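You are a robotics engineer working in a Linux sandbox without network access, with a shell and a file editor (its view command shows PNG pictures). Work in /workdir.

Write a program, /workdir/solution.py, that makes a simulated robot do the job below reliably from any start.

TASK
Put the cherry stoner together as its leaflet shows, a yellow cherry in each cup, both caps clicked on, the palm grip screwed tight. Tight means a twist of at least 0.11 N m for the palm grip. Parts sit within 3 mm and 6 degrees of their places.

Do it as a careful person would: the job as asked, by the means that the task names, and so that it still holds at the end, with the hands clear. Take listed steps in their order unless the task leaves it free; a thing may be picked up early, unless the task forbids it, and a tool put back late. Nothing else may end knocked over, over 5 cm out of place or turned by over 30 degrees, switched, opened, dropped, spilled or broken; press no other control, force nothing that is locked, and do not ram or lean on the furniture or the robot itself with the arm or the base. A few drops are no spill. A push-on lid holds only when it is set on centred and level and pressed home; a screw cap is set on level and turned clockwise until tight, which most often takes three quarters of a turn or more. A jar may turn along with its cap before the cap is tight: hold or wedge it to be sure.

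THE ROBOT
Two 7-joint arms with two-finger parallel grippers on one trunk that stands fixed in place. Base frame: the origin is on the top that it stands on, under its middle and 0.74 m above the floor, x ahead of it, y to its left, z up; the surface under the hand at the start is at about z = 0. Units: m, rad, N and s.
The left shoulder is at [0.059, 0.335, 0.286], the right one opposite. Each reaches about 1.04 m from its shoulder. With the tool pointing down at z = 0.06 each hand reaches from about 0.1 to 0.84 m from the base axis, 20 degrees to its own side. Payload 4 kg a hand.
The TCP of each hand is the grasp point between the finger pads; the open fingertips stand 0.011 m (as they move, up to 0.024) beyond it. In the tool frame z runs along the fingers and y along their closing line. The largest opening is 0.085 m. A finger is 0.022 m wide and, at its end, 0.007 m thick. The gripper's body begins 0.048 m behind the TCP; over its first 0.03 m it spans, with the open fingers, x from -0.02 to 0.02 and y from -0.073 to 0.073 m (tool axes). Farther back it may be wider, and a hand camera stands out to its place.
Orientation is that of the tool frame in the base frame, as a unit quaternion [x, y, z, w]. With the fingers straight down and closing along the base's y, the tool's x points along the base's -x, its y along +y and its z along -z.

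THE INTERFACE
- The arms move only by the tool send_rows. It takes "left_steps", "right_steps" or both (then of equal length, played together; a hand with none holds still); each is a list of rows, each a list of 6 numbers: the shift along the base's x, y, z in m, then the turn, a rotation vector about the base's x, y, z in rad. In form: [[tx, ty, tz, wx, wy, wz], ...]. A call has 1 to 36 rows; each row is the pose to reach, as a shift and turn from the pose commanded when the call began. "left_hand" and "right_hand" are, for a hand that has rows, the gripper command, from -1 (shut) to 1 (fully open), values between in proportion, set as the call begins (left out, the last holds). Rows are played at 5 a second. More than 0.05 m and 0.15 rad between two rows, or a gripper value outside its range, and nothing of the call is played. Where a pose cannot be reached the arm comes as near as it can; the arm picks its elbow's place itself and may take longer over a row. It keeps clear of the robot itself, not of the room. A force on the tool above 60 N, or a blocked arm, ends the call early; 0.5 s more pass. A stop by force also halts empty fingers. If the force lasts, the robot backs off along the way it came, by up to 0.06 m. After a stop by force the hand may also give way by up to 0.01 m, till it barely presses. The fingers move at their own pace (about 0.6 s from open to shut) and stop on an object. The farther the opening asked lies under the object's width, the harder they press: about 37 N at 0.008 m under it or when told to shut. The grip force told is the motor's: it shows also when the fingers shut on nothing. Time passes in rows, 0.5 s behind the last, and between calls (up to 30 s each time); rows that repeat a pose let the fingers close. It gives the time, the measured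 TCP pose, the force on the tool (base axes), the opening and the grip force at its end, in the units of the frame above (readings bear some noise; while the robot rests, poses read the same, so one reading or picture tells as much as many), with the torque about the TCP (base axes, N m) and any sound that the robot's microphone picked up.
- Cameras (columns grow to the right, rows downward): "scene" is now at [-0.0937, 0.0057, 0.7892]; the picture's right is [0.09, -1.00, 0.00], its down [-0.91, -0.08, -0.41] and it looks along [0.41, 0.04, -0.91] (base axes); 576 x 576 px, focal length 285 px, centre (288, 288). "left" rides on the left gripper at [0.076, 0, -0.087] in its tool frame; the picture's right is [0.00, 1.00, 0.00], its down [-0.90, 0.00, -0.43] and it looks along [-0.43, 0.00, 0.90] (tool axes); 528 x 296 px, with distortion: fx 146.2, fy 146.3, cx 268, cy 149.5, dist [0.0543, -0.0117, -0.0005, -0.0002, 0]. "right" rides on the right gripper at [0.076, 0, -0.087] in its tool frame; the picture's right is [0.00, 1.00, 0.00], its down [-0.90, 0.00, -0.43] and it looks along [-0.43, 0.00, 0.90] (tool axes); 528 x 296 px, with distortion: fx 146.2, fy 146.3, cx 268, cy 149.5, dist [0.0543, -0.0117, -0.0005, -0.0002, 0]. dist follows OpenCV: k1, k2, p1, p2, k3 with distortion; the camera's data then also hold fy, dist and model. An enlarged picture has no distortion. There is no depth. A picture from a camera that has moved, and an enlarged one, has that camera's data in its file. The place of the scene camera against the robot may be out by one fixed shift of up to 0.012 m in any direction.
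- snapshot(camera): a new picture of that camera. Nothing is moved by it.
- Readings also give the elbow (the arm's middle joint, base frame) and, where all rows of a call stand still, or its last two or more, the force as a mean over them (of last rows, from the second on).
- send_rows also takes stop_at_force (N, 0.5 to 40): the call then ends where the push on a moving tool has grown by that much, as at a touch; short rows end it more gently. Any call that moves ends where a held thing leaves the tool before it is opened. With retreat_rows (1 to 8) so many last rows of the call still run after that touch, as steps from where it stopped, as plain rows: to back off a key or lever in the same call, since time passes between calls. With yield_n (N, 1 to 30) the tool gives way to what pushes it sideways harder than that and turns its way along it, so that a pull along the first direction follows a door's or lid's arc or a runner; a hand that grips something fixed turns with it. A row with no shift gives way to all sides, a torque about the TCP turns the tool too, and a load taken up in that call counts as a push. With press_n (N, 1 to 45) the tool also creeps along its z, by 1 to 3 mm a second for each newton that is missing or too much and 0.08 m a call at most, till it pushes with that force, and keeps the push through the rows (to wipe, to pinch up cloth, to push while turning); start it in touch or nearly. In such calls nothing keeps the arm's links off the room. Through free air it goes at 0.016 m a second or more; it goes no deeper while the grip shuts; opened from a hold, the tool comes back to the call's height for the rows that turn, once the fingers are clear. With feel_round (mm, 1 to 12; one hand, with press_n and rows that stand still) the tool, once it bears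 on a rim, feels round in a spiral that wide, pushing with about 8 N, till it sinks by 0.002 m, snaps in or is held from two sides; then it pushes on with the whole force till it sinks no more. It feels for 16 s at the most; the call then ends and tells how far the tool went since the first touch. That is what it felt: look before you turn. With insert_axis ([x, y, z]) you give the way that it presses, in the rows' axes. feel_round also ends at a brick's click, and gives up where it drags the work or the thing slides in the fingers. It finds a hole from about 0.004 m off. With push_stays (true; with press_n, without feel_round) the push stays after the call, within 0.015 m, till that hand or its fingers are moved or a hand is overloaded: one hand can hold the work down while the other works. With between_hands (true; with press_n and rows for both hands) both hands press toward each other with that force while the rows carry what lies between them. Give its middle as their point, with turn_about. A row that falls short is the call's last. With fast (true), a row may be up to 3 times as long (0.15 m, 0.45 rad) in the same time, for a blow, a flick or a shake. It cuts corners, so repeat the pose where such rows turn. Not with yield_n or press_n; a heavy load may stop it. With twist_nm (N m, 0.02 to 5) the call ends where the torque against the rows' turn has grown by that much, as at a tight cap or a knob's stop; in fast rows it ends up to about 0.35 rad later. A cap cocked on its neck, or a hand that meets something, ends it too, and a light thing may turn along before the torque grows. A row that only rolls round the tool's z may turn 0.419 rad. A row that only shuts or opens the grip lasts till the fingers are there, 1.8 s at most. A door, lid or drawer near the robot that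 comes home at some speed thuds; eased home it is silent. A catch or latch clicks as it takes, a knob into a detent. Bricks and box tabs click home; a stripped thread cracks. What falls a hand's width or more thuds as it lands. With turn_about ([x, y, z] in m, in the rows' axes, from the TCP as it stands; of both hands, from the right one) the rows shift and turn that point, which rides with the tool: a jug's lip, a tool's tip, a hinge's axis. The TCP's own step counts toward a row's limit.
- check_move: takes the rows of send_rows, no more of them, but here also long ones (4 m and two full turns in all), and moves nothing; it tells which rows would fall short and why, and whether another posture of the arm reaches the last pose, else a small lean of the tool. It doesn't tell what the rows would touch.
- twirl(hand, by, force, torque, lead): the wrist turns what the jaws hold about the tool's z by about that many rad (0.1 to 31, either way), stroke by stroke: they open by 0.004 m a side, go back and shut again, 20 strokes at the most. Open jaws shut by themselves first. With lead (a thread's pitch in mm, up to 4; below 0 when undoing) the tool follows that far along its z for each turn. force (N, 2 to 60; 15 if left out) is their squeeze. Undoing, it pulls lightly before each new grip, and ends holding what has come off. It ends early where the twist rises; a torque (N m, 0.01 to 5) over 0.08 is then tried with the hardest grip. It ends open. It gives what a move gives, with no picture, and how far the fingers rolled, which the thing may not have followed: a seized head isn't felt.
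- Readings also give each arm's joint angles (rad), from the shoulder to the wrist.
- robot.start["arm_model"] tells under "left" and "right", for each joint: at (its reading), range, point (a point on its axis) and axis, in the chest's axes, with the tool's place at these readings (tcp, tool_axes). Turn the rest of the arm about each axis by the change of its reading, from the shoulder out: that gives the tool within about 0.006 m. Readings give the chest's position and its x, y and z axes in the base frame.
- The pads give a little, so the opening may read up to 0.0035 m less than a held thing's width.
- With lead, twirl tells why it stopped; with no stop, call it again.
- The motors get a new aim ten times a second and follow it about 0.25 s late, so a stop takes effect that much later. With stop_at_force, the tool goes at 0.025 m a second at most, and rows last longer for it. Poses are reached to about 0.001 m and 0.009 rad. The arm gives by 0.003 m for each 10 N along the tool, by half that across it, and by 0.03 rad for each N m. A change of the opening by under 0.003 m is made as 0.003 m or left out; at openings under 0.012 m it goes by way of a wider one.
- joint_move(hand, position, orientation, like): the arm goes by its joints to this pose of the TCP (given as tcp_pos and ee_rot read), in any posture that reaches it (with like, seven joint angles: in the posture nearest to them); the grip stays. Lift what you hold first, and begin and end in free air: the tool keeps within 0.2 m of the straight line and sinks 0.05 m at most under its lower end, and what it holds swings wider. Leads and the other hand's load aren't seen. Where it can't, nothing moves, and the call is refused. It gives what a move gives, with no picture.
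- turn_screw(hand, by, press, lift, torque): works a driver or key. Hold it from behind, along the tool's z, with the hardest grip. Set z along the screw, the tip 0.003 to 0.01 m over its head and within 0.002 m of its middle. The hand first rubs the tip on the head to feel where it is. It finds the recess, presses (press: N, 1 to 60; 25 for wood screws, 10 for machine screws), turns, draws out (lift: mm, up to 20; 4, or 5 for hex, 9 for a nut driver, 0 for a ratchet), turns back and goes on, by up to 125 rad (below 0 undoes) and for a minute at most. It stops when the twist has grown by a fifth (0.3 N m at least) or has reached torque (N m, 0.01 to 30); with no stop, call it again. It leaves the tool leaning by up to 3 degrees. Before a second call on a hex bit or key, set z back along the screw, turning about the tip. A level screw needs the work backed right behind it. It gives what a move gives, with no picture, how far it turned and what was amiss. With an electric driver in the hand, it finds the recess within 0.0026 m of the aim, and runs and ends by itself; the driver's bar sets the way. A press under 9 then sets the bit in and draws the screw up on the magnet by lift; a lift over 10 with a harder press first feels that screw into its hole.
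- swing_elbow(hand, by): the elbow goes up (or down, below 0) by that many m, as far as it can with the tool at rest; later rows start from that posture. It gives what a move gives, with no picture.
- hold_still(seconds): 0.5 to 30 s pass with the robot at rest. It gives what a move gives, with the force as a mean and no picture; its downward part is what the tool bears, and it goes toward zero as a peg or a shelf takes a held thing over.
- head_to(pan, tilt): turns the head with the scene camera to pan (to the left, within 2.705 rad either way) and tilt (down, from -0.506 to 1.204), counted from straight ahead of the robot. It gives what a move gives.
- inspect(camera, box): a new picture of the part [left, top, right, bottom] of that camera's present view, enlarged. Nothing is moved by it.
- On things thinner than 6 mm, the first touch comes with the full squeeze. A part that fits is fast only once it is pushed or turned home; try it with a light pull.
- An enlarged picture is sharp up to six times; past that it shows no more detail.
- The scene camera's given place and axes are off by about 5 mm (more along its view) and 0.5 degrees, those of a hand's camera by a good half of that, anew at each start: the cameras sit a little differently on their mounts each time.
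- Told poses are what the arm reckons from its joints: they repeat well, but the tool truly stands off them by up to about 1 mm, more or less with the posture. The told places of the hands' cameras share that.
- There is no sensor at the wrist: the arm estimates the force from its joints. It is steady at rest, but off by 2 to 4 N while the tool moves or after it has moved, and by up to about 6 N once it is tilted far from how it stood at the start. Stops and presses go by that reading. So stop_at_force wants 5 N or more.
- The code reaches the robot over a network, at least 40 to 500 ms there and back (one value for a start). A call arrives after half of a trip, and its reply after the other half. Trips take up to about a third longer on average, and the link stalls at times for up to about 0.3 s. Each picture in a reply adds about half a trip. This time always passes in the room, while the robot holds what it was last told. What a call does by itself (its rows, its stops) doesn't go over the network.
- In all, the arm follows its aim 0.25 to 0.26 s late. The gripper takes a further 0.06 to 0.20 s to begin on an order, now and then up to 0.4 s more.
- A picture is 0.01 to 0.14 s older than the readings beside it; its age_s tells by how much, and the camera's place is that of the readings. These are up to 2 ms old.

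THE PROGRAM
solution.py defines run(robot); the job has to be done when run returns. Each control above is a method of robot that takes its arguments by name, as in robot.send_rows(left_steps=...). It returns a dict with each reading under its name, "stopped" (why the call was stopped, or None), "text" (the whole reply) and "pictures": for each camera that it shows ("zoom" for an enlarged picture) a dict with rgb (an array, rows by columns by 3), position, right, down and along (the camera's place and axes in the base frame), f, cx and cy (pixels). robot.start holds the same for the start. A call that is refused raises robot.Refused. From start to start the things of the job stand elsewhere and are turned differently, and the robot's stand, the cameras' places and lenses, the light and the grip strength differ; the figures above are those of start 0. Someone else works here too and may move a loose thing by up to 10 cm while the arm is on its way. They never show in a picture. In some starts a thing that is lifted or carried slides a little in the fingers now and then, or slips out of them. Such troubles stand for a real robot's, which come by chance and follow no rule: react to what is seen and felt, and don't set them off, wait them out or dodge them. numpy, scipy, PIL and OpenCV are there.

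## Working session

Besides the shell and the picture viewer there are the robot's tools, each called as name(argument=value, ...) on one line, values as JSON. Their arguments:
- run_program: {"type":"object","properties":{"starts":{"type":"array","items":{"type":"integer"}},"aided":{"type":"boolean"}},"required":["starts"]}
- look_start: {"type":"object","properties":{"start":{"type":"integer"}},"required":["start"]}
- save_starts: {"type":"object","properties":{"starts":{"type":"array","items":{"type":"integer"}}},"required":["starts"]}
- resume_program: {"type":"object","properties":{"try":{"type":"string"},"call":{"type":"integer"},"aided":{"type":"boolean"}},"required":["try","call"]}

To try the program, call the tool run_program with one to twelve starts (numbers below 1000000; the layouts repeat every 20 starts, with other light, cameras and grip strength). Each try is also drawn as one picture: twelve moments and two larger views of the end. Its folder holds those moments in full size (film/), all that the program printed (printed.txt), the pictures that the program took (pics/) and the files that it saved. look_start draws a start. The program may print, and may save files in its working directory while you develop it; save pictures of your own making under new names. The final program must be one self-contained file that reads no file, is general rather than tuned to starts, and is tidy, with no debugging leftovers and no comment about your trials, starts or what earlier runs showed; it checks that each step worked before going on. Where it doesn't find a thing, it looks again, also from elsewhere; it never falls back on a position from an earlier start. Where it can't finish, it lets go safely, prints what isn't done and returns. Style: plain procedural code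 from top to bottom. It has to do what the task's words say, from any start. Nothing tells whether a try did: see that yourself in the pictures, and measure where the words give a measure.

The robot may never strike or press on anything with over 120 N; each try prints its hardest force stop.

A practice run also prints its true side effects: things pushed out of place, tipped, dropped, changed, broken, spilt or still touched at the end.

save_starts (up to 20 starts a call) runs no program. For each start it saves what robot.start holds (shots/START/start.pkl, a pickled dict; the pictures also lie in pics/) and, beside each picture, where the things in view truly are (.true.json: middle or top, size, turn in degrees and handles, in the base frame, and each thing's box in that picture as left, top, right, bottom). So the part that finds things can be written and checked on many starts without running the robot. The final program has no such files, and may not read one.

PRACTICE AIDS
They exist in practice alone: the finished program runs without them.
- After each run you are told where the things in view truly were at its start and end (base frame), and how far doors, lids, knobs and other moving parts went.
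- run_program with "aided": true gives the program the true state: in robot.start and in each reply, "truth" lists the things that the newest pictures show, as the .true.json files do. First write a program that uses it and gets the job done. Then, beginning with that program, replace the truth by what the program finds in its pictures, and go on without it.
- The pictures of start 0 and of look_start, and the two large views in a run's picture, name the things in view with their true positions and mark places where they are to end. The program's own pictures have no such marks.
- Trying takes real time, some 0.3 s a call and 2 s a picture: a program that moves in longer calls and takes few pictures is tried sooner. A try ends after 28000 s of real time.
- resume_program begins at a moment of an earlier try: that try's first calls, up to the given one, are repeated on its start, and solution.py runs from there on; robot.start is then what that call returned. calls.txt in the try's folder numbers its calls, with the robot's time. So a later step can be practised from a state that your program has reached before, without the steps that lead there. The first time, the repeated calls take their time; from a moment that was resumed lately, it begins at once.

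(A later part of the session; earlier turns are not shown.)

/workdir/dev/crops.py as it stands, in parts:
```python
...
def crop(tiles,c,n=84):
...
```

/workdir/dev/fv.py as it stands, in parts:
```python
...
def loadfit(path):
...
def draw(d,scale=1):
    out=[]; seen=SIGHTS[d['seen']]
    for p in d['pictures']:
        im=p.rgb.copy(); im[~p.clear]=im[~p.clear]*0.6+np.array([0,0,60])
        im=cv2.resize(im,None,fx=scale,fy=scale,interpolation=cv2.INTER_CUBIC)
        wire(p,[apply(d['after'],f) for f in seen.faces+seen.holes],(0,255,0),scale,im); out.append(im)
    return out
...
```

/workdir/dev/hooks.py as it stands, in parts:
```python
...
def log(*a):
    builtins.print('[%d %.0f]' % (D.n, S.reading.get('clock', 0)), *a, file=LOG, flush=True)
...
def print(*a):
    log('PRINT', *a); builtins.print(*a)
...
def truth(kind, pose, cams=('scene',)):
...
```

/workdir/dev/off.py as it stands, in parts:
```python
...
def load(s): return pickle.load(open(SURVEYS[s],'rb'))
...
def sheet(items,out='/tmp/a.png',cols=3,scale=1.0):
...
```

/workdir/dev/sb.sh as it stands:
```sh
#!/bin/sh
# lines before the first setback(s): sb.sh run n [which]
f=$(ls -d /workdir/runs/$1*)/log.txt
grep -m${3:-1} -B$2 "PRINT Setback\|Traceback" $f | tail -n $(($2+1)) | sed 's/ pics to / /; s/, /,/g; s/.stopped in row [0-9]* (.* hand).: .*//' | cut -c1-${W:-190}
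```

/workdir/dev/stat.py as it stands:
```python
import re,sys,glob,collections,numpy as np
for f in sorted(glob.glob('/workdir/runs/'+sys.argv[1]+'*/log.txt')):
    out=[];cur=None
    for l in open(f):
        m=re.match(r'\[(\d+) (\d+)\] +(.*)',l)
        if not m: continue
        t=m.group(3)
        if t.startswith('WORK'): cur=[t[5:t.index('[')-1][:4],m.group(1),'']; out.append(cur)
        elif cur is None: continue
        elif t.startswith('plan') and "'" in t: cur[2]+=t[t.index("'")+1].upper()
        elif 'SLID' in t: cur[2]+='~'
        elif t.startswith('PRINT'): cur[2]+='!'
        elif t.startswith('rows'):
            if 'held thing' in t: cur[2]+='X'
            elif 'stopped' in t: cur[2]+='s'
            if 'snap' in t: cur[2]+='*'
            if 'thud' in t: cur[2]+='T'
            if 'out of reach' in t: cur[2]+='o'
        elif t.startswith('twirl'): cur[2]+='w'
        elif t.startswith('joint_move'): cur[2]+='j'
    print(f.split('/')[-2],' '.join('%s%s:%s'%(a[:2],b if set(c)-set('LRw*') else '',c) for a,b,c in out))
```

```bash
cd /workdir; sed -i "s/elif t.startswith('plan') and \"'\" in t: cur\[2\]+=.*/elif t.startswith('plan'): cur[2]+='L' if ' left ' in t else 'R'/" dev/stat.py; python3 dev/stat.py 019; python3 - <<'E'
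import json,numpy as np
T=json.load(open('/workdir/dev/truth.json'))
print([ (np.round(1000*(np.array([t for t in v if t['kind']=='bar'][0]['centre'])-[t for t in v if t['kind']=='bar holder'][0]['centre']))[:2]).astype(int).tolist() for k,v in T.items()])
E
for w in 1 2 3; do sh dev/sb.sh 019_start42 4 $w; echo; done;  sh dev/sb.sh 019_start43 3 1; sh dev/sb.sh 019_start43 5 2;  sh dev/sb.sh 019_start44 3 1; sh dev/sb.sh 019_start45 9 1; grep -A6 -m1 "PRINT Setback" runs/019_start45/log.txt | cut -c1-200
```

```text
019_start41 tr:L pl:R pl:R ch:L ch:R ch:R ch:R ch:R ch:R sp:R sp:L sp:L sp295:Lss ba:L ca:L* ca393:Ls* pa414:Lswww
019_start42 tr48:ojL pl78:R! pl:R ch:L ch:L ch:L ch:R ch:L ch:R sp:L sp317:L~s ba354:R! pl475:!
019_start43 tr48:L! tr:L pl:R pl:R ch:L ch:R ch:R ch:R ch:R ch:R sp:R sp:R ba347:R~~ ca:R* ca401:L! ca468:Lss* pa506:Lswww
019_start44 tr48:L! tr:L pl:R ch:L ch:L ch:L ch:L ch:L ch:L sp:R sp:L ba:L ca:L* ca410:Lssssssss* pa:Rwww
019_start45 tr48:L~ pl79:Roj pl:R ch:R ch:L ch:L ch:R ch:L ch:R sp:L sp:L ba:L ca:R* ca:L* pa370:LXT! pa467:! pa553:!
019_start50 tr:L pl:R pl:R ch:L ch:L ch:R ch:R ch:L ch:L sp:R sp:L ba:L ca:R* ca:R* pa376:Lswww
019_start56 tr:L pl:L pl:L ch:L ch:L ch:R ch:R ch:R ch:L sp:R sp:R ba:L ca:R* ca:L* pa:L pa399:Rwwwj
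019_start58 tr:R pl:L pl:L pl:L ch:L ch:L ch:L ch:L ch:R ch:R sp:L sp:R ba:R ca361:R~* ca:R* pa:Rwww
[84 124]    rows right 1 stop=8.0 -> [274.0,-4.5,94.2] gap 47.3 F [0.6,0.0,1.6]  
[86 124]   confirm plate match 0.98 moved [0.1,1.2,-0.0] turned [-0.0,0.0,0.1] (2 #60)
[87 128]    rows right 3 stop=8.0 -> [274.0,-2.9,24.4] gap 47.3 F [-0.3,0.5,0.7]  
[89 128]   confirm FAILED plate match 0.00 moved [-2.2,0.4,-0.0] turned [-0.0,-0.0,-0.4] (2 #62)
[89 128] PRINT Setback: the plate is not where it was.

[383 575]    rows right 1 stop=8 -> [357.5,-20.4,131.2] gap 24.0 F [0.1,0.7,-0.9]  
[384 576]    rows right 1 hand=-0.22 -> [357.5,-20.5,131.3] gap 33.1 F [-0.2,1.0,1.6]  
[385 580]    rows right 2 stop=8.0 -> [357.2,-20.3,201.1] gap 33.1 F [-1.0,0.1,0.9]  
[388 580]   in_place False bar match 0.60 moved [0.2,-1.7,-1.9] turned [1.1,-0.0,-0.0] (3 #204)
[388 580] PRINT Setback: the bar is not in its seat.

[475 660]   in_place True spring match 0.47 moved [0.5,-0.2,1.2] turned [-0.0,-0.0,-0.0] (72 #276)
[475 660]   in_place True bar match 0.85 moved [-0.5,-0.1,-0.5] turned [0.1,-0.0,-0.0] (72 #276)
[475 660] stock missing ['plate'] mounted 10 25.4s clutter 110 [('base',[357,-20,0],1.77),('leaflet',[556,-21,0],1.25),('cherry holder',[318,238,0],1.38),('spring holder',[427,-269,0],1.42),
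[475 660] WORK plate [0.0,0.0,44.0]
[475 660] PRINT Setback: no plate can be found.

[55 66]   confirm tray match 0.93 moved [-0.5,-1.1,-0.0] turned [-0.0,-0.0,-0.1] (2 #44)
[56 70]    rows left 3 stop=8.0 -> [476.8,283.8,26.7] gap 66.2 F [2.0,1.0,2.8]  
[58 70]   confirm FAILED tray match 0.02 moved [1.6,0.4,-0.0] turned [-0.0,-0.0,-0.3] (2 #46)
[58 70] PRINT Setback: the tray is not where it was.
[407 574]   confirm cap match 0.72 moved [0.0,-0.0,-0.0] turned [-0.0,-0.0,0.0] (1 #213)
[408 575]    rows left 1 hand=-1.0 -> [215.0,-227.3,30.4] gap 17.8 F [1.4,1.6,2.6]  
[409 578]    rows left 2 stop=15 -> [215.0,-227.4,100.0] gap 17.8 F [0.6,0.3,0.9]  
[410 584]    rows left 27  -> [356.9,95.7,202.9] gap 14.8 F [1.6,-1.2,0.4]  
[412 584]   look_at_load FAILED cap match 0.12 moved [-1.5,-0.0,4.9] turned [0.0,0.0,0.0] (2 #215)
[412 584] PRINT Setback: the cap cannot be made out in the fingers.
[52 75]    rows left 11 hand=0.55 -> [446.5,246.3,160.3] gap 66.5 F [0.0,-0.3,0.9]  
[53 78]    rows left 2 stop=8.0 -> [446.0,245.9,96.7] gap 66.5 F [0.7,0.2,1.6]  
[55 78]   confirm FAILED tray match 0.05 moved [3.7,0.1,0.0] turned [-0.0,0.0,1.3] (2 #44)
[55 78] PRINT Setback: the tray is not where it was.
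[370 750]  plan palm grip left cost 0.47 (0,0,0) gap 58.0 from [312.9,-254.8,0.0] to [357.6,-20.0,159.9]
[371 757]    rows left 29 hand=0.36 -> [312.6,-254.5,173.8] gap 58.1 F [-0.4,1.8,0.1]  
[372 761]    rows left 2 stop=8.0 -> [313.0,-254.5,108.4] gap 58.1 F [-0.4,-0.7,0.6]  
[373 761]   confirm palm grip match 0.82 moved [2.3,1.4,0.0] turned [-0.0,-0.0,0.0] (1 #174)
[374 765]    rows left 3 stop=8.0 -> [315.8,-253.8,38.5] gap 58.1 F [-1.3,-0.3,3.2]  
[375 765]   confirm palm grip match 0.86 moved [0.6,-0.2,0.0] turned [-0.0,-0.0,-0.0] (1 #175)
[376 767]    rows left 1 hand=-1.0 -> [315.6,-253.7,38.2] gap 40.0 F [-1.2,-0.3,3.2]  
[377 771]    rows left 2 stop=15 -> [315.5,-253.4,108.8] gap 40.0 F [-1.4,-1.1,-1.8]  
[378 774]    rows left 29  -> [324.6,-202.5,205.6] gap 0.0 F [-2.7,-2.4,0.2]  {'stopped': 'stopped in r..: the held thing left the tool; ','heard': 'thud',
[378 774] PRINT Setback: the palm grip is not properly in the fingers.
[378 774] PRINT Setback: the palm grip is not properly in the fingers.
[379 776]    rows left 1 hand=0.15 -> [324.7, -202.3, 205.6] gap 48.9 F [-1.6, -2.4, 0.5]  
[380 779]    rows left 2 stop=8.0 -> [324.6, -202.4, 276.1] gap 48.9 F [-0.3, -0.5, -0.4]  
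[381 786]    rows left 27 hand=1.0 -> [445.0, 600.7, 330.0] gap 85.3 F [0.9, -0.5, 1.9] sw -0.20 
[382 788]    rows left 2 hand=1.0 -> [445.0, 600.2, 330.0] gap 85.3 F [0.9, -0.5, 1.8] sw -0.20 
[382 788]    rows right 2 hand=1.0 -> [444.7, -599.8, 329.5] gap 85.3 F [-0.2, 0.0, -1.7]  
[383 789]    rows left 2 hand=1.0 -> [445.0, 600.3, 330.0] gap 85.3 F [0.9, -0.5, 1.8] sw -0.21 Traceback (most recent call last):
  File "<stdin>", line 3, in <module>
IndexError: list index out of range
```

```bash
cd /workdir; cat > /tmp/v.py <<'E'
import sys
__name__='x'
exec(open('/workdir/dev/fv.py').read())
items=[]
for a in sys.argv[1:]:
    r,n=a.split(':'); d=loadfit('%s/fit%04d.pkl'%(glob.glob('runs/'+r+'*')[0],int(n)))
    items+=[('%s %s %.2f'%(a,d['kind'],d['match']),cv2.resize(im,(528,int(528*im.shape[0]/im.shape[1]))) if im.shape[0]<im.shape[1] else cv2.resize(im,(296,296))) for im in draw(d)]
sheet(items,cols=3)
E
cp /tmp/v.py dev/v.py; python3 dev/v.py 019_start42:89 019_start43:58 019_start44:55 019_start42:388; grep -h "stock" runs/019_start4[234]/log.txt | grep -o "stock.\{30\}\|('tray[^)]*)\|('plate[^)]*)" | tr '\n' ' '
```

```text
stock missing [] mounted 0 23.2s cl ('tray', [462, 219, 0], 1.66) ('plate', [276, -4, 0], 1.81) stock missing [] mounted 1 18.5s cl ('plate', [204, 46, 0], 1.79) stock missing ['plate'] mounted 10  stock missing ['plate'] mounted 10  stock missing [] mounted 0 23.5s cl ('tray', [477, 284, 0], 1.57) ('plate', [252, -20, 0], 1.73) stock missing [] mounted 0 23.2s cl ('tray', [467, 208, 0], 1.58) ('plate', [252, -20, 0], 1.72) stock missing [] mounted 12 6.8s cl stock missing [] mounted 0 26.4s cl ('tray', [446, 245, 0], 1.66) ('plate', [240, -27, 0], 1.82) stock missing [] mounted 0 25.2s cl ('tray', [510, 299, 0], 1.63) ('plate', [240, -27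, 0], 1.82) 
```

View /tmp/a.png

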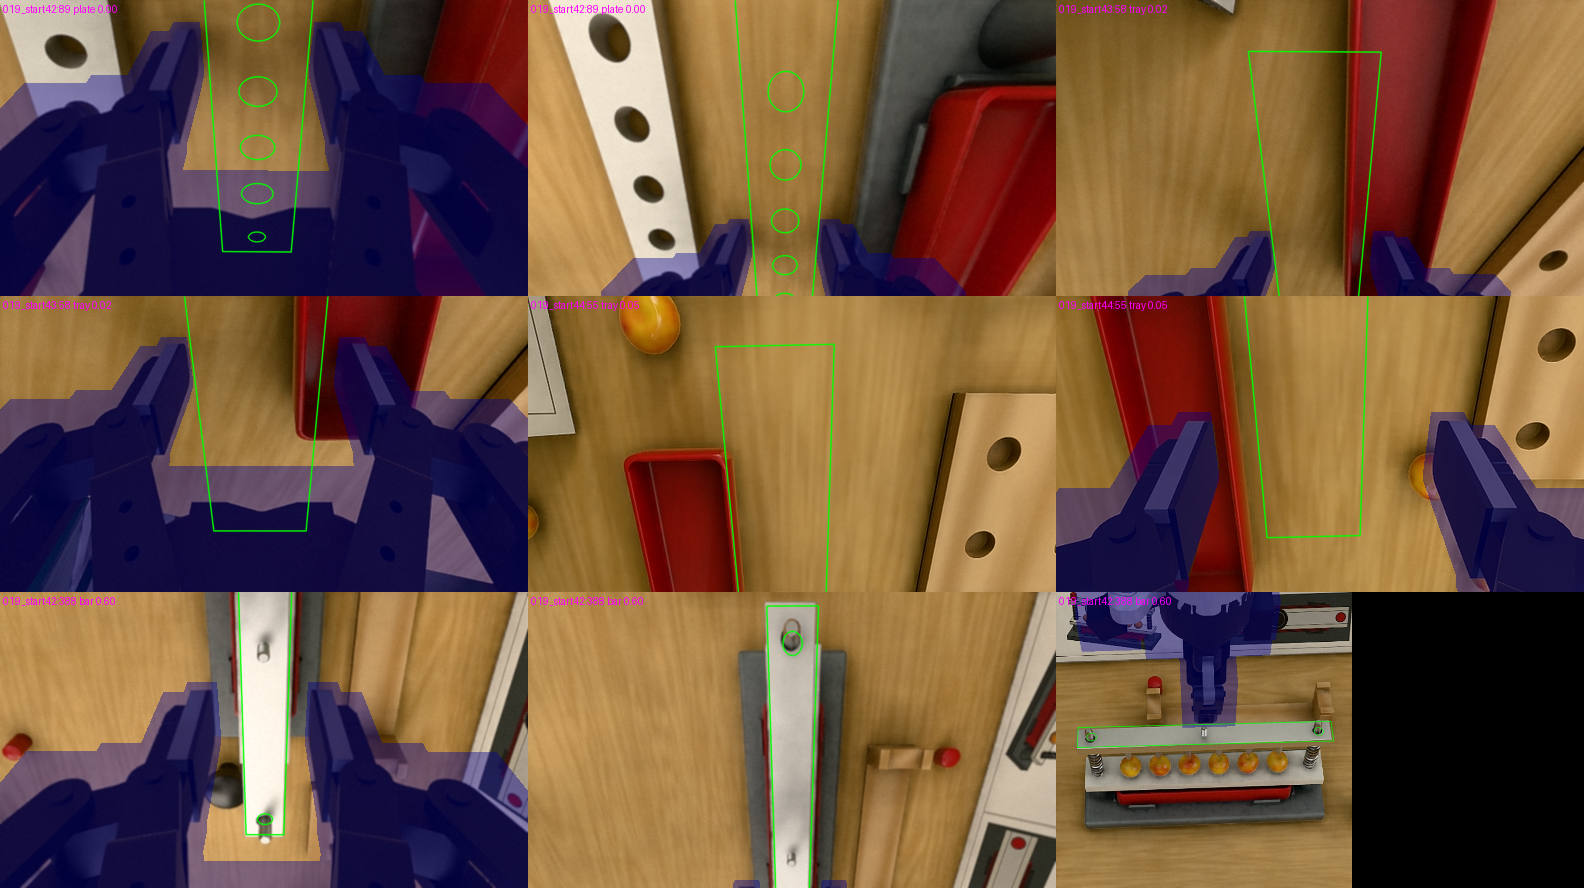

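```bash
cd /workdir; tail -2 runs/019_start45/log.txt | grep -o "('palm grip[^)]*)"; ls runs/019_start45/pics | wc -l; ls runs/019_start45/pics | sed -n '395,400p'; python3 - <<'E'
import json,glob,numpy as np,cv2
from PIL import Image
fs=sorted(glob.glob('/workdir/runs/019_start45/pics/*.png'))
out=[]
for f in fs[178:222]:
    d=json.load(open(f[:-4]+'.json'))
    p=np.array([0.315,-0.235,0.017])-d['position']; z=p@d['along']
    if z<0.05: continue
    u,v=d['cx']+d['f']*(p@d['right'])/z,d['cy']+d['f']*(p@d['down'])/z; r=0.04*d['f']/z
    im=Image.open(f)
    if r<u<im.width-r and r<v<im.height-r: out.append(im.crop((u-r,v-r,u+r,v+r)).resize((250,250),Image.LANCZOS))
M=Image.new('RGB',(250*6,250*2))
for k,i in enumerate(out[:12]): M.paste(i,(k%6*250,k//6*250))
M.save('/tmp/a.png'); print(len(fs),len(out))
E
```

```text
('palm grip', [0.315, -0.235, 0.017], 63)
706
399_zoom.json
399_zoom.png
403_zoom.json
403_zoom.png
404_zoom.json
404_zoom.png
353 13
```

View /tmp/a.png

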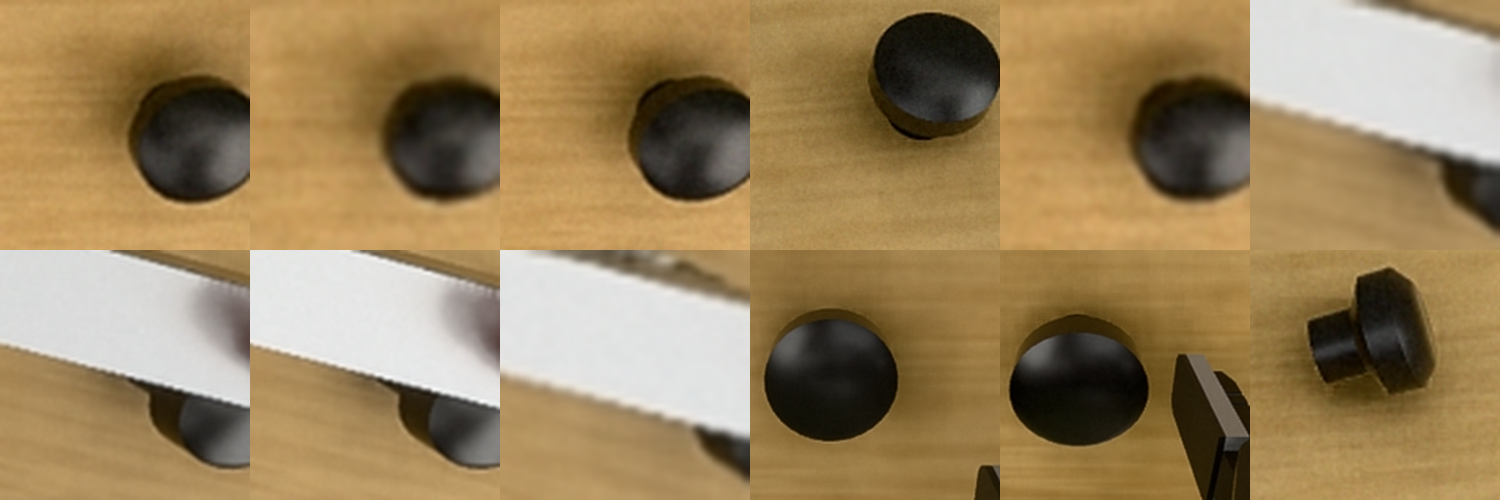

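```bash
cd /workdir; grep -H "SLID" runs/019_*/log.txt | sed 's/runs.019_start//; s/.log.txt//; s/ pics to / /' | cut -c1-170; echo; python3 - <<'E'
import re,glob,numpy as np
for f in sorted(glob.glob('/workdir/runs/019*/log.txt')):
    o=[];first=False
    for l in open(f):
        if ' plan ' in l: first=True
        m=re.match(r'\[(\d+) \d+\]   load (SLID)? ?(.*?) match.*TRUE-belief (\[.*?\]) tilt (\d+)',l)
        if m and first:
            first=False; e=eval(m.group(4))
            o.append('%s%s'%(m.group(3)[:2],'(%.0f %.0f %.0f)'%tuple(e) if max(map(abs,e))>1.4 else ''))
    print(f[18:25],' '.join(o))
E
sed -n '/^\[347 /,/^\[372 /p' runs/019_start43/log.txt | cut -c1-175
```

```text
42:[335 521]   load SLID spring match 0.66 moved [-1.6, -0.7, -0.5] turned [-0.9, 3.5, 0.0] (2 #177) TRUE-belief [1.1, -0.0, 1.3] tilt 0 dyaw 36.0
43:[363 514]   load SLID bar match 0.50 moved [-1.6, -0.1, 3.5] turned [0.2, -0.0, -0.0] (3 #193) TRUE-belief [0.2, 1.1, -2.3] tilt 1 dyaw 0.0
43:[369 516]   load SLID bar match 0.84 moved [0.4, 0.4, -3.9] turned [-0.2, 0.0, 0.0] (3 #197) TRUE-belief [0.0, 0.7, 1.5] tilt 1 dyaw -0.0
45:[66 119]   load SLID tray match 0.75 moved [0.7, 2.0, -4.5] turned [-0.4, -0.0, -0.0] (3 #49) TRUE-belief [-0.5, -0.8, -1.3] tilt 0 dyaw -0.1
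58:[373 698]   load SLID cap match 0.47 moved [-3.1, -0.7, -2.5] turned [-0.0, 0.0, -0.0] (2 #171) TRUE-belief [1.5, 0.6, 2.8] tilt 0 dyaw -77.8

start41 tr pl ch(1 -2 -0) ch ch ch ch ch sp sp ba(0 -2 0) ca(-2 1 -0) ca pa
start42 tr pl ch ch ch ch ch(1 -2 -0) ch sp(2 1 -1) sp ba
start43 tr pl ch ch ch ch ch ch(-0 -1 2) sp sp ba(0 1 -2) ca ca(-2 -0 -0) pa
start44 tr pl ch ch(0 -2 -1) ch(0 -2 0) ch(-1 1 3) ch(2 -4 8) ch(1 -3 2) sp(-0 0 -2) sp ba ca ca pa
start45 tr pl ch(-1 1 4) ch ch ch ch ch sp sp ba ca ca
start50 tr pl ch(-0 -2 -0) ch ch ch ch ch sp sp(-2 -0 -0) ba ca ca pa
start56 tr pl(-1 -2 -0) ch ch(1 -2 -0) ch ch ch ch sp sp ba ca(-2 0 -1) ca pa(2 0 -0)
start58 tr pl(0 -0 -2) ch(1 -2 0) ch ch ch ch ch sp(-2 1 -1) sp(2 -1 -0) ba ca(2 1 3) ca pa
[347 496]   in_place True spring match 0.80 moved [0.8, 0.1, -0.4] turned [-0.0, 0.0, -0.0] (2 pics to #184)
[347 496] WORK bar [0.0, 0.0, 80.0]
[348 500]    rows right 16 hand=-0.01 -> [357.6, -20.4, 211.9] gap 42.2 F [0.4, -1.1, 0.6]  
[350 500]   confirm base match 0.97 moved [0.7, 0.5, 0.0] turned [-0.0, -0.0, -0.0] (2 pics to #186)
[350 500]  plan bar right cost 0.28 (0, 0, 0) gap 42.0 from [507.3, -50.1, 9.5] to [357.5, -20.5, 131.5]
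[351 503]    rows right 8 hand=-0.01 -> [506.5, -51.1, 130.3] gap 42.2 F [-0.6, 0.1, 0.6]  
[353 503]   confirm bar match 0.97 moved [0.8, 0.2, 0.0] turned [0.0, -0.0, -0.0] (2 pics to #188)
[354 506]    rows right 3 stop=8.0 -> [508.0, -49.5, 61.0] gap 42.2 F [0.6, -1.1, 0.9]  
[356 506]   confirm bar match 0.95 moved [-0.0, 0.0, -0.0] turned [0.0, -0.0, -0.1] (2 pics to #190)
[357 508]    rows right 1 hand=-1.0 -> [507.5, -49.8, 61.1] gap 24.1 F [-1.3, -1.3, 1.0]  
[358 512]    rows right 2 stop=15 -> [507.2, -49.6, 131.0] gap 24.1 F [0.2, -0.2, -2.3]  
[359 514]    rows right 8  -> [357.9, -19.6, 182.3] gap 24.1 F [0.7, 1.0, -2.0]  
[363 514]   load SLID bar match 0.50 moved [-1.6, -0.1, 3.5] turned [0.2, -0.0, -0.0] (3 pics to #193) TRUE-belief [0.2, 1.1, -2.3] tilt 1 dyaw 0.0
[364 514]   confirm base match 0.92 moved [-2.9, 0.3, -0.0] turned [0.0, -0.0, -0.1] (1 pics to #194)
[365 516]    rows right 2 stop=8.0 -> [358.1, -19.6, 162.4] gap 24.1 F [1.8, -0.9, -1.6]  
[369 516]   load SLID bar match 0.84 moved [0.4, 0.4, -3.9] turned [-0.2, 0.0, 0.0] (3 pics to #197) TRUE-belief [0.0, 0.7, 1.5] tilt 1 dyaw -0.0
[370 517]    rows right 1 stop=8.0 -> [357.9, -19.9, 166.7] gap 24.1 F [1.6, -0.4, -2.7]  
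[370 517]   feel to [358.1, -19.9, 147.9]
[371 520]    rows right 13 stop=6.0 -> [357.6, -19.8, 147.7] gap 24.1 F [1.0, -1.3, -1.2]  
[375 520]   load  bar match 0.84 moved [0.5, 0.1, -0.6] turned [0.1, -0.0, -0.0] (3 pics to #200) TRUE-belief [-0.5, 1.0, 1.2] tilt 0 dyaw -0.0
[376 522]    rows right 1 stop=8 -> [358.2, -19.6, 131.8] gap 24.1 F [0.3, -0.7, -1.1]  
[377 523]    rows right 1 hand=-0.22 -> [358.2, -19.7, 131.8] gap 33.3 F [0.3, -0.5, 1.5]  
[378 526]    rows right 2 stop=8.0 -> [357.6, -19.9, 202.2] gap 33.3 F [-0.6, -0.6, -0.3]  
[381 526]   in_place True bar match 0.63 moved [1.6, -0.7, -1.1] turned [1.0, 0.0, 0.0] (3 pics to #203)
[381 526] WORK cap [-116.0, 0.0, 123.0]
[381 526]  plan cap right cost 0.00 (0, 0, 0) gap 36.0 from [505.7, -271.0, 0.0] to [357.8, -136.5, 152.9]
[382 533]    rows right 27 hand=-0.15 -> [505.6, -271.0, 100.3] gap 36.3 F [-0.5, -0.6, 0.6]  
[383 533]   confirm cap match 0.70 moved [-0.4, -0.6, -0.0] turned [0.0, -0.0, 0.0] (1 pics to #204)
[384 536]    rows right 3 stop=8.0 -> [504.8, -271.1, 29.7] gap 36.3 F [0.7, -0.5, 0.5]  
[385 536]   confirm cap match 0.78 moved [0.2, -0.3, -0.0] turned [0.0, -0.0, -0.0] (1 pics to #205)
[386 538]    rows right 1 hand=-1.0 -> [504.7, -271.2, 29.7] gap 17.8 F [0.4, -0.3, 0.6]  
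[387 541]    rows right 2 stop=15 -> [505.0, -271.3, 99.9] gap 17.8 F [-0.8, -0.4, -0.9]  
[388 545]    rows right 16  -> [356.8, -137.1, 202.9] gap 17.8 F [0.3, -0.3, 0.2]  
[391 545]   load  cap match 0.69 moved [-0.7, -0.0, -1.6] turned [0.0, 0.1, 0.0] (2 pics to #207) TRUE-belief [-0.3, 0.1, -0.2] tilt 0 dyaw -69.9
[393 545]   confirm base match 0.96 moved [0.2, 0.6, 0.0] turned [0.0, 0.0, -0.0] (2 pics to #209)
[394 547]    rows right 2 stop=8.0 -> [357.2, -135.7, 174.4] gap 17.8 F [-0.9, 0.5, 0.7]  
[397 547]   load  cap match 0.67 moved [-0.9, -0.1, -1.7] turned [0.0, 0.1, 0.0] (2 pics to #211) TRUE-belief [-0.7, -0.3, 0.3] tilt 0 dyaw -69.9
[397 547]   feel to [357.5, -136.0, 155.7]
[398 551]    rows right 13 stop=6.0 -> [357.6, -135.7, 155.5] gap 17.8 F [1.4, 0.5, 0.1]  
[399 552]    rows right 1 stop=18 -> [358.2, -135.9, 152.2] gap 17.8 F [-0.5, -2.2, 12.1]  {'heard': 'snap'}
[400 553]    rows right 1 hand=-0.36 -> [358.1, -136.0, 152.1] gap 27.4 F [-1.2, -1.0, -0.1]  
[401 557]    rows right 2 stop=8.0 -> [356.7, -136.1, 216.4] gap 27.4 F [0.7, -0.2, 0.4]  
[401 557] WORK cap [116.0, 0.0, 123.0]
[401 557]  plan cap left cost 0.43 (0, 0, 0) gap 36.0 from [217.0, -227.3, -0.0] to [357.2, 95.5, 152.9]
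[402 561]    rows right 16 hand=1.0 -> [445.2, -600.3, 330.3] gap 84.7 F [-1.0, -0.7, 0.2]  
[403 569]    rows left 32 hand=-0.15 -> [216.7, -227.2, 115.1] gap 36.3 F [1.9, 1.2, 0.0]  
[404 570]    rows left 1 stop=8.0 -> [217.2, -227.7, 99.7] gap 36.3 F [0.6, 0.1, 2.0]  
[405 570]   confirm cap match 0.69 moved [-2.1, -0.2, -0.0] turned [0.0, -0.0, -0.0] (1 pics to #212)
[406 574]    rows left 3 stop=8.0 -> [215.2, -227.3, 29.5] gap 35.9 F [0.8, 1.5, 3.3]  
[407 574]   confirm cap match 0.72 moved [0.0, -0.0, -0.0] turned [-0.0, -0.0, 0.0] (1 pics to #213)
[408 575]    rows left 1 hand=-1.0 -> [215.0, -227.3, 30.4] gap 17.8 F [1.4, 1.6, 2.6]  
[409 578]    rows left 2 stop=15 -> [215.0, -227.4, 100.0] gap 17.8 F [0.6, 0.3, 0.9]  
[410 584]    rows left 27  -> [356.9, 95.7, 202.9] gap 14.8 F [1.6, -1.2, 0.4]  
[412 584]   look_at_load FAILED cap match 0.12 moved [-1.5, -0.0, 4.9] turned [0.0, 0.0, 0.0] (2 pics to #215)
[412 584] PRINT Setback: the cap cannot be made out in the fingers.
[413 590]    rows left 25  -> [424.7, 175.6, 115.2] gap 14.8 F [-0.4, -1.1, 3.3]  
[414 591]    rows left 1 stop=8.0 -> [424.5, 175.7, 99.4] gap 14.8 F [1.5, 0.5, 3.3]  
[415 594]    rows left 2 stop=8.0 -> [424.3, 175.2, 38.4] gap 14.8 F [1.4, 1.4, 3.5]  
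[415 594]   feel to [424.3, 175.5, 29.5]
[416 596]    rows left 6 stop=6.0 -> [424.4, 175.8, 29.7] gap 14.8 F [0.1, 1.4, 3.0]  
[417 597]    rows left 1 hand=-0.36 -> [424.4, 175.8, 29.8] gap 27.4 F [0.1, 1.4, 3.1]  
[418 600]    rows left 2 stop=8.0 -> [424.9, 175.6, 99.7] gap 27.4 F [1.2, 0.7, 1.0]  
[419 603]    rows left 2 stop=8.0 -> [424.2, 175.5, 149.6] gap 27.4 F [1.4, 2.2, 1.9]  
[420 608]    rows left 17 hand=1.0 -> [444.4, 600.0, 329.8] gap 85.1 F [1.5, -0.6, 1.3]  
[421 609]    rows left 2 hand=1.0 -> [444.5, 599.6, 329.9] gap 85.1 F [1.5, -0.5, 1.3]  
[421 609]    rows right 2 hand=1.0 -> [445.2, -600.2, 330.3] gap 84.7 F [0.1, -1.7, 0.4]  
[422 610]    rows left 2 hand=1.0 -> [444.5, 599.7, 329.8] gap 85.1 F [1.5, -0.5, 1.3]  
[422 610]    rows right 2 hand=1.0 -> [445.3, -599.4, 330.4] gap 84.7 F [0.3, -0.8, 0.2]  
[431 615]    rows left 16 hand=1.0 -> [460.6, 340.4, 309.8] gap 85.1 F [1.0, 0.9, 3.0]  
[431 615]    rows right 16 hand=1.0 -> [459.3, -379.5, 310.0] gap 84.7 F [0.8, -0.2, 0.2]  
[440 619]    rows left 13 hand=1.0 -> [419.8, 230.7, 240.3] gap 85.1 F [2.4, 2.2, 3.0]  
[440 619]    rows right 13 hand=1.0 -> [420.1, -269.2, 240.2] gap 84.7 F [0.1, -1.1, 0.0]  
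[449 623]    rows left 13 hand=1.0 -> [410.1, 150.4, 240.0] gap 85.1 F [1.1, 2.7, 1.7]  
[449 623]    rows right 13 hand=1.0 -> [409.9, -189.8, 240.2] gap 84.7 F [0.6, -0.9, 0.1]  
[458 627]    rows left 9 hand=1.0 -> [420.3, 180.4, 310.7] gap 85.1 F [0.4, 0.2, 2.2]  
[458 627]    rows right 9 hand=1.0 -> [420.1, -219.5, 310.2] gap 84.7 F [0.4, 0.4, 0.0]  
[467 629]    rows left 2 hand=1.0 -> [419.8, 180.2, 320.4] gap 85.1 F [2.2, 0.1, 0.2]  
[467 629]    rows right 2 hand=1.0 -> [420.2, -219.4, 320.1] gap 84.7 F [-0.3, -0.5, -1.0]  
[468 632]    rows left 17 hand=1.0 -> [445.4, 600.0, 329.6] gap 85.1 F [1.6, -0.2, 1.6]  
[468 632]    rows right 17 hand=1.0 -> [445.0, -600.2, 329.9] gap 84.7 F [0.8, -1.1, 1.4]  
[468 632]   confirm base match 0.88 moved [-0.3, -0.3, -0.0] turned [0.0, -0.0, -0.0] (40 pics to #255)
[468 632]   in_place True bar match 0.92 moved [0.7, 0.8, -0.3] turned [-0.1, -0.0, -0.0] (40 pics to #255)
[468 632] stock missing [] mounted 12 6.8s clutter 111 [('base', [357, -20, 0], 1.75), ('leaflet', [556, -19, 0], 1.23), ('cherry holder', [316, 239, 0], 1.41), ('spring holde
[468 632] WORK cap [116.0, 0.0, 123.0]
[468 632]  plan cap left cost 0.12 (0, 0, 0) gap 36.0 from [428.6, 174.0, -0.0] to [356.9, 95.2, 152.9]
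[469 644]    rows left 19 hand=-0.15 -> [428.3, 173.1, 99.7] gap 36.3 F [0.6, 2.2, 2.4]  
[470 644]   confirm cap match 0.70 moved [-0.4, 0.1, -0.0] turned [-0.0, -0.0, 0.0] (1 pics to #256)
[471 648]    rows left 3 stop=8.0 -> [428.3, 174.1, 29.4] gap 36.3 F [1.5, 0.5, 2.7]  
[472 648]   confirm cap match 0.73 moved [-0.2, -0.4, -0.0] turned [-0.0, -0.0, 0.0] (1 pics to #257)
[473 649]    rows left 1 hand=-1.0 -> [428.4, 174.2, 30.5] gap 17.8 F [1.5, 0.7, 3.0]  
[474 652]    rows left 2 stop=15 -> [428.2, 173.7, 100.7] gap 17.8 F [2.7, 2.2, 1.0]  
[475 658]    rows left 23  -> [357.0, 95.1, 202.9] gap 17.8 F [0.7, 2.1, 2.2]  
[478 658]   load  cap match 0.59 moved [-1.5, 0.7, -1.6] turned [0.0, 0.1, 0.0] (2 pics to #259) TRUE-belief [-2.2, -0.0, -0.5] tilt 1 dyaw 77.1
[480 658]   confirm base match 0.95 moved [0.1, -0.2, 0.0] turned [-0.0, -0.0, -0.0] (2 pics to #261)
[481 660]    rows left 2 stop=8.0 -> [357.0, 94.8, 174.6] gap 17.8 F [1.4, 0.3, 2.5]  
[484 660]   load  cap match 0.65 moved [-1.7, 0.7, -2.4] turned [0.0, 0.1, 0.0] (2 pics to #263) TRUE-belief [-2.2, 0.3, -1.2] tilt 1 dyaw 76.7
[484 660]   feel to [356.9, 95.1, 155.4]
[485 663]    rows left 13 stop=6.0 -> [357.7, 95.1, 164.8] gap 17.8 F [4.6, 2.6, 2.3]  {'stopped': 'stopped in r..: the force on the tool changed ', 'stopped in row 10 (left h
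[486 664]    rows left 1 stop=15 -> [356.9, 94.7, 178.3] gap 17.8 F [1.4, 1.1, 0.8]  
[489 664]   load  cap match 0.59 moved [-1.3, 0.5, -2.4] turned [0.0, 0.1, 0.0] (2 pics to #265) TRUE-belief [-1.1, 0.4, -0.9] tilt 1 dyaw 76.7
[490 666]    rows left 2 stop=8.0 -> [355.0, 95.7, 174.2] gap 17.8 F [0.4, 1.9, 3.7]  
[493 666]   load  cap match 0.56 moved [-1.2, 0.5, -2.4] turned [0.0, 0.1, 0.0] (2 pics to #267) TRUE-belief [-1.2, 0.4, -0.8] tilt 1 dyaw 77.2
[493 666]   feel to [355.2, 96.1, 155.4]
[494 668]    rows left 13 stop=6.0 -> [355.3, 95.4, 166.3] gap 17.8 F [1.5, 2.9, 3.3]  {'stopped': 'stopped in r..: the force on the tool changed ', 'stopped in row 9 (left ha
[495 669]    rows left 1 stop=15 -> [354.4, 96.3, 178.3] gap 17.8 F [0.9, 1.4, 0.6]  
[498 669]   load  cap match 0.64 moved [-1.7, 0.7, -1.9] turned [0.0, 0.1, 0.0] (2 pics to #269) TRUE-belief [-1.6, 0.8, -0.9] tilt 1 dyaw 77.2
[499 671]    rows left 2 stop=8.0 -> [359.0, 94.1, 174.3] gap 17.8 F [0.1, 1.1, 2.6]  
[502 671]   load  cap match 0.65 moved [-1.6, 0.7, -2.1] turned [0.0, 0.1, 0.0] (2 pics to #271) TRUE-belief [-2.2, 1.0, 0.1] tilt 1 dyaw 76.7
[502 671]   feel to [358.7, 94.1, 155.4]
[503 674]    rows left 13 stop=6.0 -> [359.2, 95.3, 156.1] gap 17.8 F [2.7, 4.2, 5.2]  
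[504 675]    rows left 1 stop=18 -> [359.3, 96.1, 152.8] gap 17.8 F [-0.4, 7.9, 18.3]  {'heard': 'snap'}
[505 677]    rows left 1 hand=-0.36 -> [359.2, 96.1, 152.7] gap 27.8 F [0.9, 1.8, 4.1]  
[506 680]    rows left 2 stop=8.0 -> [358.8, 94.0, 216.2] gap 27.8 F [1.3, 0.8, 1.0]  
[506 680] WORK palm grip [0.0, 0.0, 122.0]
[506 680]  plan palm grip left cost 0.78 (0, 0, 0) gap 58.0 from [109.6, -207.7, 0.0] to [357.2, -20.8, 159.9]
[507 684]    rows left 14 hand=0.36 -> [109.2, -207.6, 107.4] gap 58.5 F [1.1, 2.6, 1.5] sw -0.35 
[508 684]   confirm palm grip match 0.82 moved [-0.4, -0.6, 0.0] turned [-0.0, 0.0, -0.0] (1 pics to #272)
[509 688]    rows left 3 stop=8.0 -> [109.7, -208.2, 38.0] gap 58.5 F [0.9, 2.6, 2.3] sw -0.34 
[510 688]   confirm palm grip match 0.81 moved [-1.2, -0.6, 0.0] turned [-0.0, 0.0, 0.0] (1 pics to #273)
[511 690]    rows left 1 hand=-1.0 -> [109.6, -208.2, 38.4] gap 39.6 F [1.0, 2.6, 2.3] sw -0.34 
[512 693]    rows left 2 stop=15 -> [109.2, -208.9, 108.6] gap 39.6 F [-0.4, 0.2, 0.8] sw -0.34 
[513 697]    rows left 11  -> [357.7, -20.6, 210.5] gap 38.9 F [0.6, -0.2, 1.8] sw -0.18 
[516 697]   load  palm grip match 0.72 moved [0.6, -0.8, 1.1] turned [-0.0, 0.1, 0.0] (2 pics to #275) TRUE-belief [0.8, -0.4, -0.5] tilt 0 dyaw 75.9
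[518 697]   confirm base match 0.94 moved [0.3, 0.2, -0.0] turned [0.0, 0.0, -0.2] (2 pics to #277)
[519 699]    rows left 2 stop=8.0 -> [357.5, -21.0, 180.8] gap 38.9 F [1.8, 2.2, 2.6] sw -0.17 
[522 699]   load  palm grip match 0.69 moved [1.0, -0.8, 0.6] turned [0.0, 0.1, -0.0] (2 pics to #279) TRUE-belief [2.0, -1.0, 0.2] tilt 1 dyaw 76.2
[522 699]   feel to [357.9, -20.6, 163.0]
[523 702]    rows left 12 stop=6.0 -> [357.9, -19.7, 170.4] gap 38.9 F [1.6, 1.5, 2.7] sw -0.17 {'stopped': 'stopped in r..: the force on the tool changed ', 'stopped in row 1
[524 703]    rows left 1 stop=15 -> [357.6, -21.2, 185.7] gap 38.9 F [-0.4, 1.3, -0.5] sw -0.17 
[527 703]   load  palm grip match 0.69 moved [1.1, -0.7, 1.4] turned [0.0, 0.1, -0.0] (2 pics to #281) TRUE-belief [1.9, -0.7, 0.3] tilt 1 dyaw 76.2
[528 705]    rows left 2 stop=8.0 -> [355.9, -21.4, 181.0] gap 38.9 F [1.3, 1.9, 2.5] sw -0.17 
[531 705]   load  palm grip match 0.69 moved [0.6, -0.8, 1.1] turned [0.0, 0.1, -0.0] (2 pics to #283) TRUE-belief [1.6, -0.6, -0.0] tilt 1 dyaw 76.2
[531 705]   feel to [355.9, -20.6, 163.0]
[532 708]    rows left 13 stop=6.0 -> [355.9, -20.3, 164.3] gap 38.9 F [1.3, 2.9, 4.4] sw -0.17 
[533 709]    rows left 1 stop=6 -> [355.9, -20.3, 164.2] gap 38.9 F [0.7, 3.8, 7.0] sw -0.17 
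[534 773]     twirl {'hand': 'left', 'by': 16, 'torque': 0.3, 'lead': 1.0} {'fingers rolled': 16.005, 'strokes': 6}
[535 827]     twirl {'hand': 'left', 'by': 16, 'torque': 0.3, 'lead': 1.0} {'stopped': 'the twist at the wrist rose to the torque asked for', 'fingers rolled': 8.919, 'strokes
[536 839]     twirl {'hand': 'left', 'by': 16, 'torque': 0.3, 'lead': 1.0} {'stopped': 'the twist at the wrist rose to the torque asked for', 'fingers rolled': 0.035, 'strokes
[537 840]    rows left 1 hand=0.38 -> [358.3, -18.8, 160.2] gap 58.5 F [0.7, 0.9, 1.4]  
[538 843]    rows left 2 stop=8.0 -> [357.0, -18.5, 230.9] gap 58.5 F [1.2, 0.6, 0.6]  
[539 849]    rows left 22 hand=1.0 -> [444.0, 600.8, 330.1] gap 85.1 F [2.0, 0.3, 2.3]  
[540 850]    rows left 2 hand=1.0 -> [444.2, 600.4, 330.2] gap 85.1 F [1.9, 0.1, 2.3]  
[540 850]    rows right 2 hand=1.0 -> [445.0, -600.2, 330.0] gap 84.7 F [1.0, -0.6, 0.8]  
[541 851]    rows left 2 hand=1.0 -> [445.5, 599.2, 330.0] gap 85.1 F [1.9, 0.9, 2.2]  
[541 851]    rows right 2 hand=1.0 -> [445.1, -600.1, 330.0] gap 84.7 F [1.0, -0.7, 1.0]  
[541 851] FINAL [('tray', [0.357, -0.02, 0.029], 0), ('plate', [0.358, -0.021, 0.049], 0), ('cherry', [0.358, 0.027, 0.063], 4), ('cherry', [0.358, 0.059, 0.063], 83), ('cherr
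[541 851] END cpu 89 pics 283
```

```bash
cd /workdir; grep -B11 -m1 "cherry match TRUE-belief \[[-0-9.]*, -[34][.0-9]*, [78]" runs/019_start44/log.txt | sed 's/ pics to / /; s/, /,/g' | cut -c1-150; grep -c . runs/019_start44/log.txt; grep -E "plan cherry" runs/019_start44/log.txt | cut -c1-110;  grep -E "cherry match" runs/019_start44/log.txt | grep confirm | cut -c1-80 | head -12; n=$(grep -m1 "confirm cap" runs/019_start43/log.txt | cut -d' ' -f1 | tr -d '['); python3 dev/v.py 019_start43:383 019_start43:385 019_start43:405 019_start43:407 019_start43:508 019_start43:510
```

```text
[246 372] WORK cherry [48.0,0.0,51.0]
[246 372]  plan cherry left cost 1.45 (0,-45,0) gap 42.0 from [151.6,356.3,0.0] to [356.2,28.4,82.0]
[247 378]    rows left 17 hand=-0.01 -> [210.7,372.0,190.3] gap 42.0 F [-1.6,0.8,-2.8] sw -0.39 
[248 384]    rows left 3 stop=8.0 -> [211.2,372.5,75.4] gap 42.0 F [-1.8,0.9,-0.3] sw -0.47 
[249 384]   confirm cherry match 0.71 moved [-2.8,-1.1,0.0] turned [-0.0,0.0,0.0] (1 #144)
[250 387]    rows left 3 stop=8.0 -> [160.9,358.7,26.3] gap 42.0 F [-1.1,0.7,-1.8] sw -0.45 
[251 387]   confirm cherry match 0.41 moved [-2.4,-1.1,0.0] turned [-0.0,0.0,-0.0] (1 #145)
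[252 389]    rows left 1 hand=-0.55 -> [160.7,358.6,26.1] gap 22.0 F [-1.2,0.8,-1.8] sw -0.45 
[253 393]    rows left 2 stop=15 -> [191.3,366.7,82.7] gap 22.0 F [-2.4,0.7,-3.6] sw -0.46 
[254 398]    rows left 19  -> [356.1,27.2,189.6] gap 22.0 F [-0.5,0.6,0.5] sw -0.11 
[255 400]    rows left 2 stop=8.0 -> [356.1,27.9,131.9] gap 22.0 F [0.1,0.6,1.3] sw -0.13 
[256 400]   load  cherry match TRUE-belief [1.6,-3.8,8.1] tilt 45 dyaw 7.8
404
[169 220]  plan cherry left cost 0.41 (0, 0, 0) gap 42.0 from [505.2, 139.1, 0.0] to [357.0, -101.0, 80.5]
[188 257]  plan cherry left cost 0.58 (0, -12, 0) gap 42.0 from [592.8, 228.0, -0.0] to [356.9, -69.0, 80.5]
[208 301]  plan cherry left cost 0.37 (0, 0, 0) gap 42.0 from [386.6, 313.5, -0.0] to [356.8, -37.0, 80.5]
[227 336]  plan cherry left cost 0.56 (0, 12, 0) gap 42.0 from [343.6, 383.2, 0.0] to [356.7, -5.0, 80.5]
[246 372]  plan cherry left cost 1.45 (0, -45, 0) gap 42.0 from [151.6, 356.3, 0.0] to [356.2, 28.4, 82.0]
[265 411]  plan cherry left cost 1.89 (0, -35, 0) gap 42.0 from [155.2, 124.6, -0.0] to [356.3, 59.7, 81.5]
[172 231]   confirm cherry match 0.82 moved [0.3, 0.9, 0.0] turned [-0.0, -0.0, 
[174 234]   confirm cherry match 0.76 moved [-0.1, 0.1, -0.0] turned [0.0, -0.0,
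[191 270]   confirm cherry match 0.82 moved [0.1, -2.4, 0.0] turned [0.0, 0.0, 0
[193 273]   confirm cherry match 0.72 moved [-0.1, -0.1, -0.0] turned [0.0, 0.0,
[211 310]   confirm cherry match 0.82 moved [0.4, -1.0, 0.0] turned [0.0, 0.0, -
[213 314]   confirm cherry match 0.82 moved [-0.2, 0.2, -0.0] turned [-0.0, 0.0,
[230 346]   confirm cherry match 0.82 moved [0.1, 0.4, 0.0] turned [-0.0, 0.0, 0
[232 349]   confirm cherry match 0.82 moved [0.3, 0.0, -0.0] turned [-0.0, -0.0,
[249 384]   confirm cherry match 0.71 moved [-2.8, -1.1, 0.0] turned [-0.0, 0.0,
[251 387]   confirm cherry match 0.41 moved [-2.4, -1.1, 0.0] turned [-0.0, 0.0,
[268 422]   confirm cherry match 0.78 moved [-1.9, -0.3, 0.0] turned [-0.0, 0.0,
[270 426]   confirm cherry match 0.67 moved [-3.0, -0.9, 0.0] turned [-0.0, 0.0,
```

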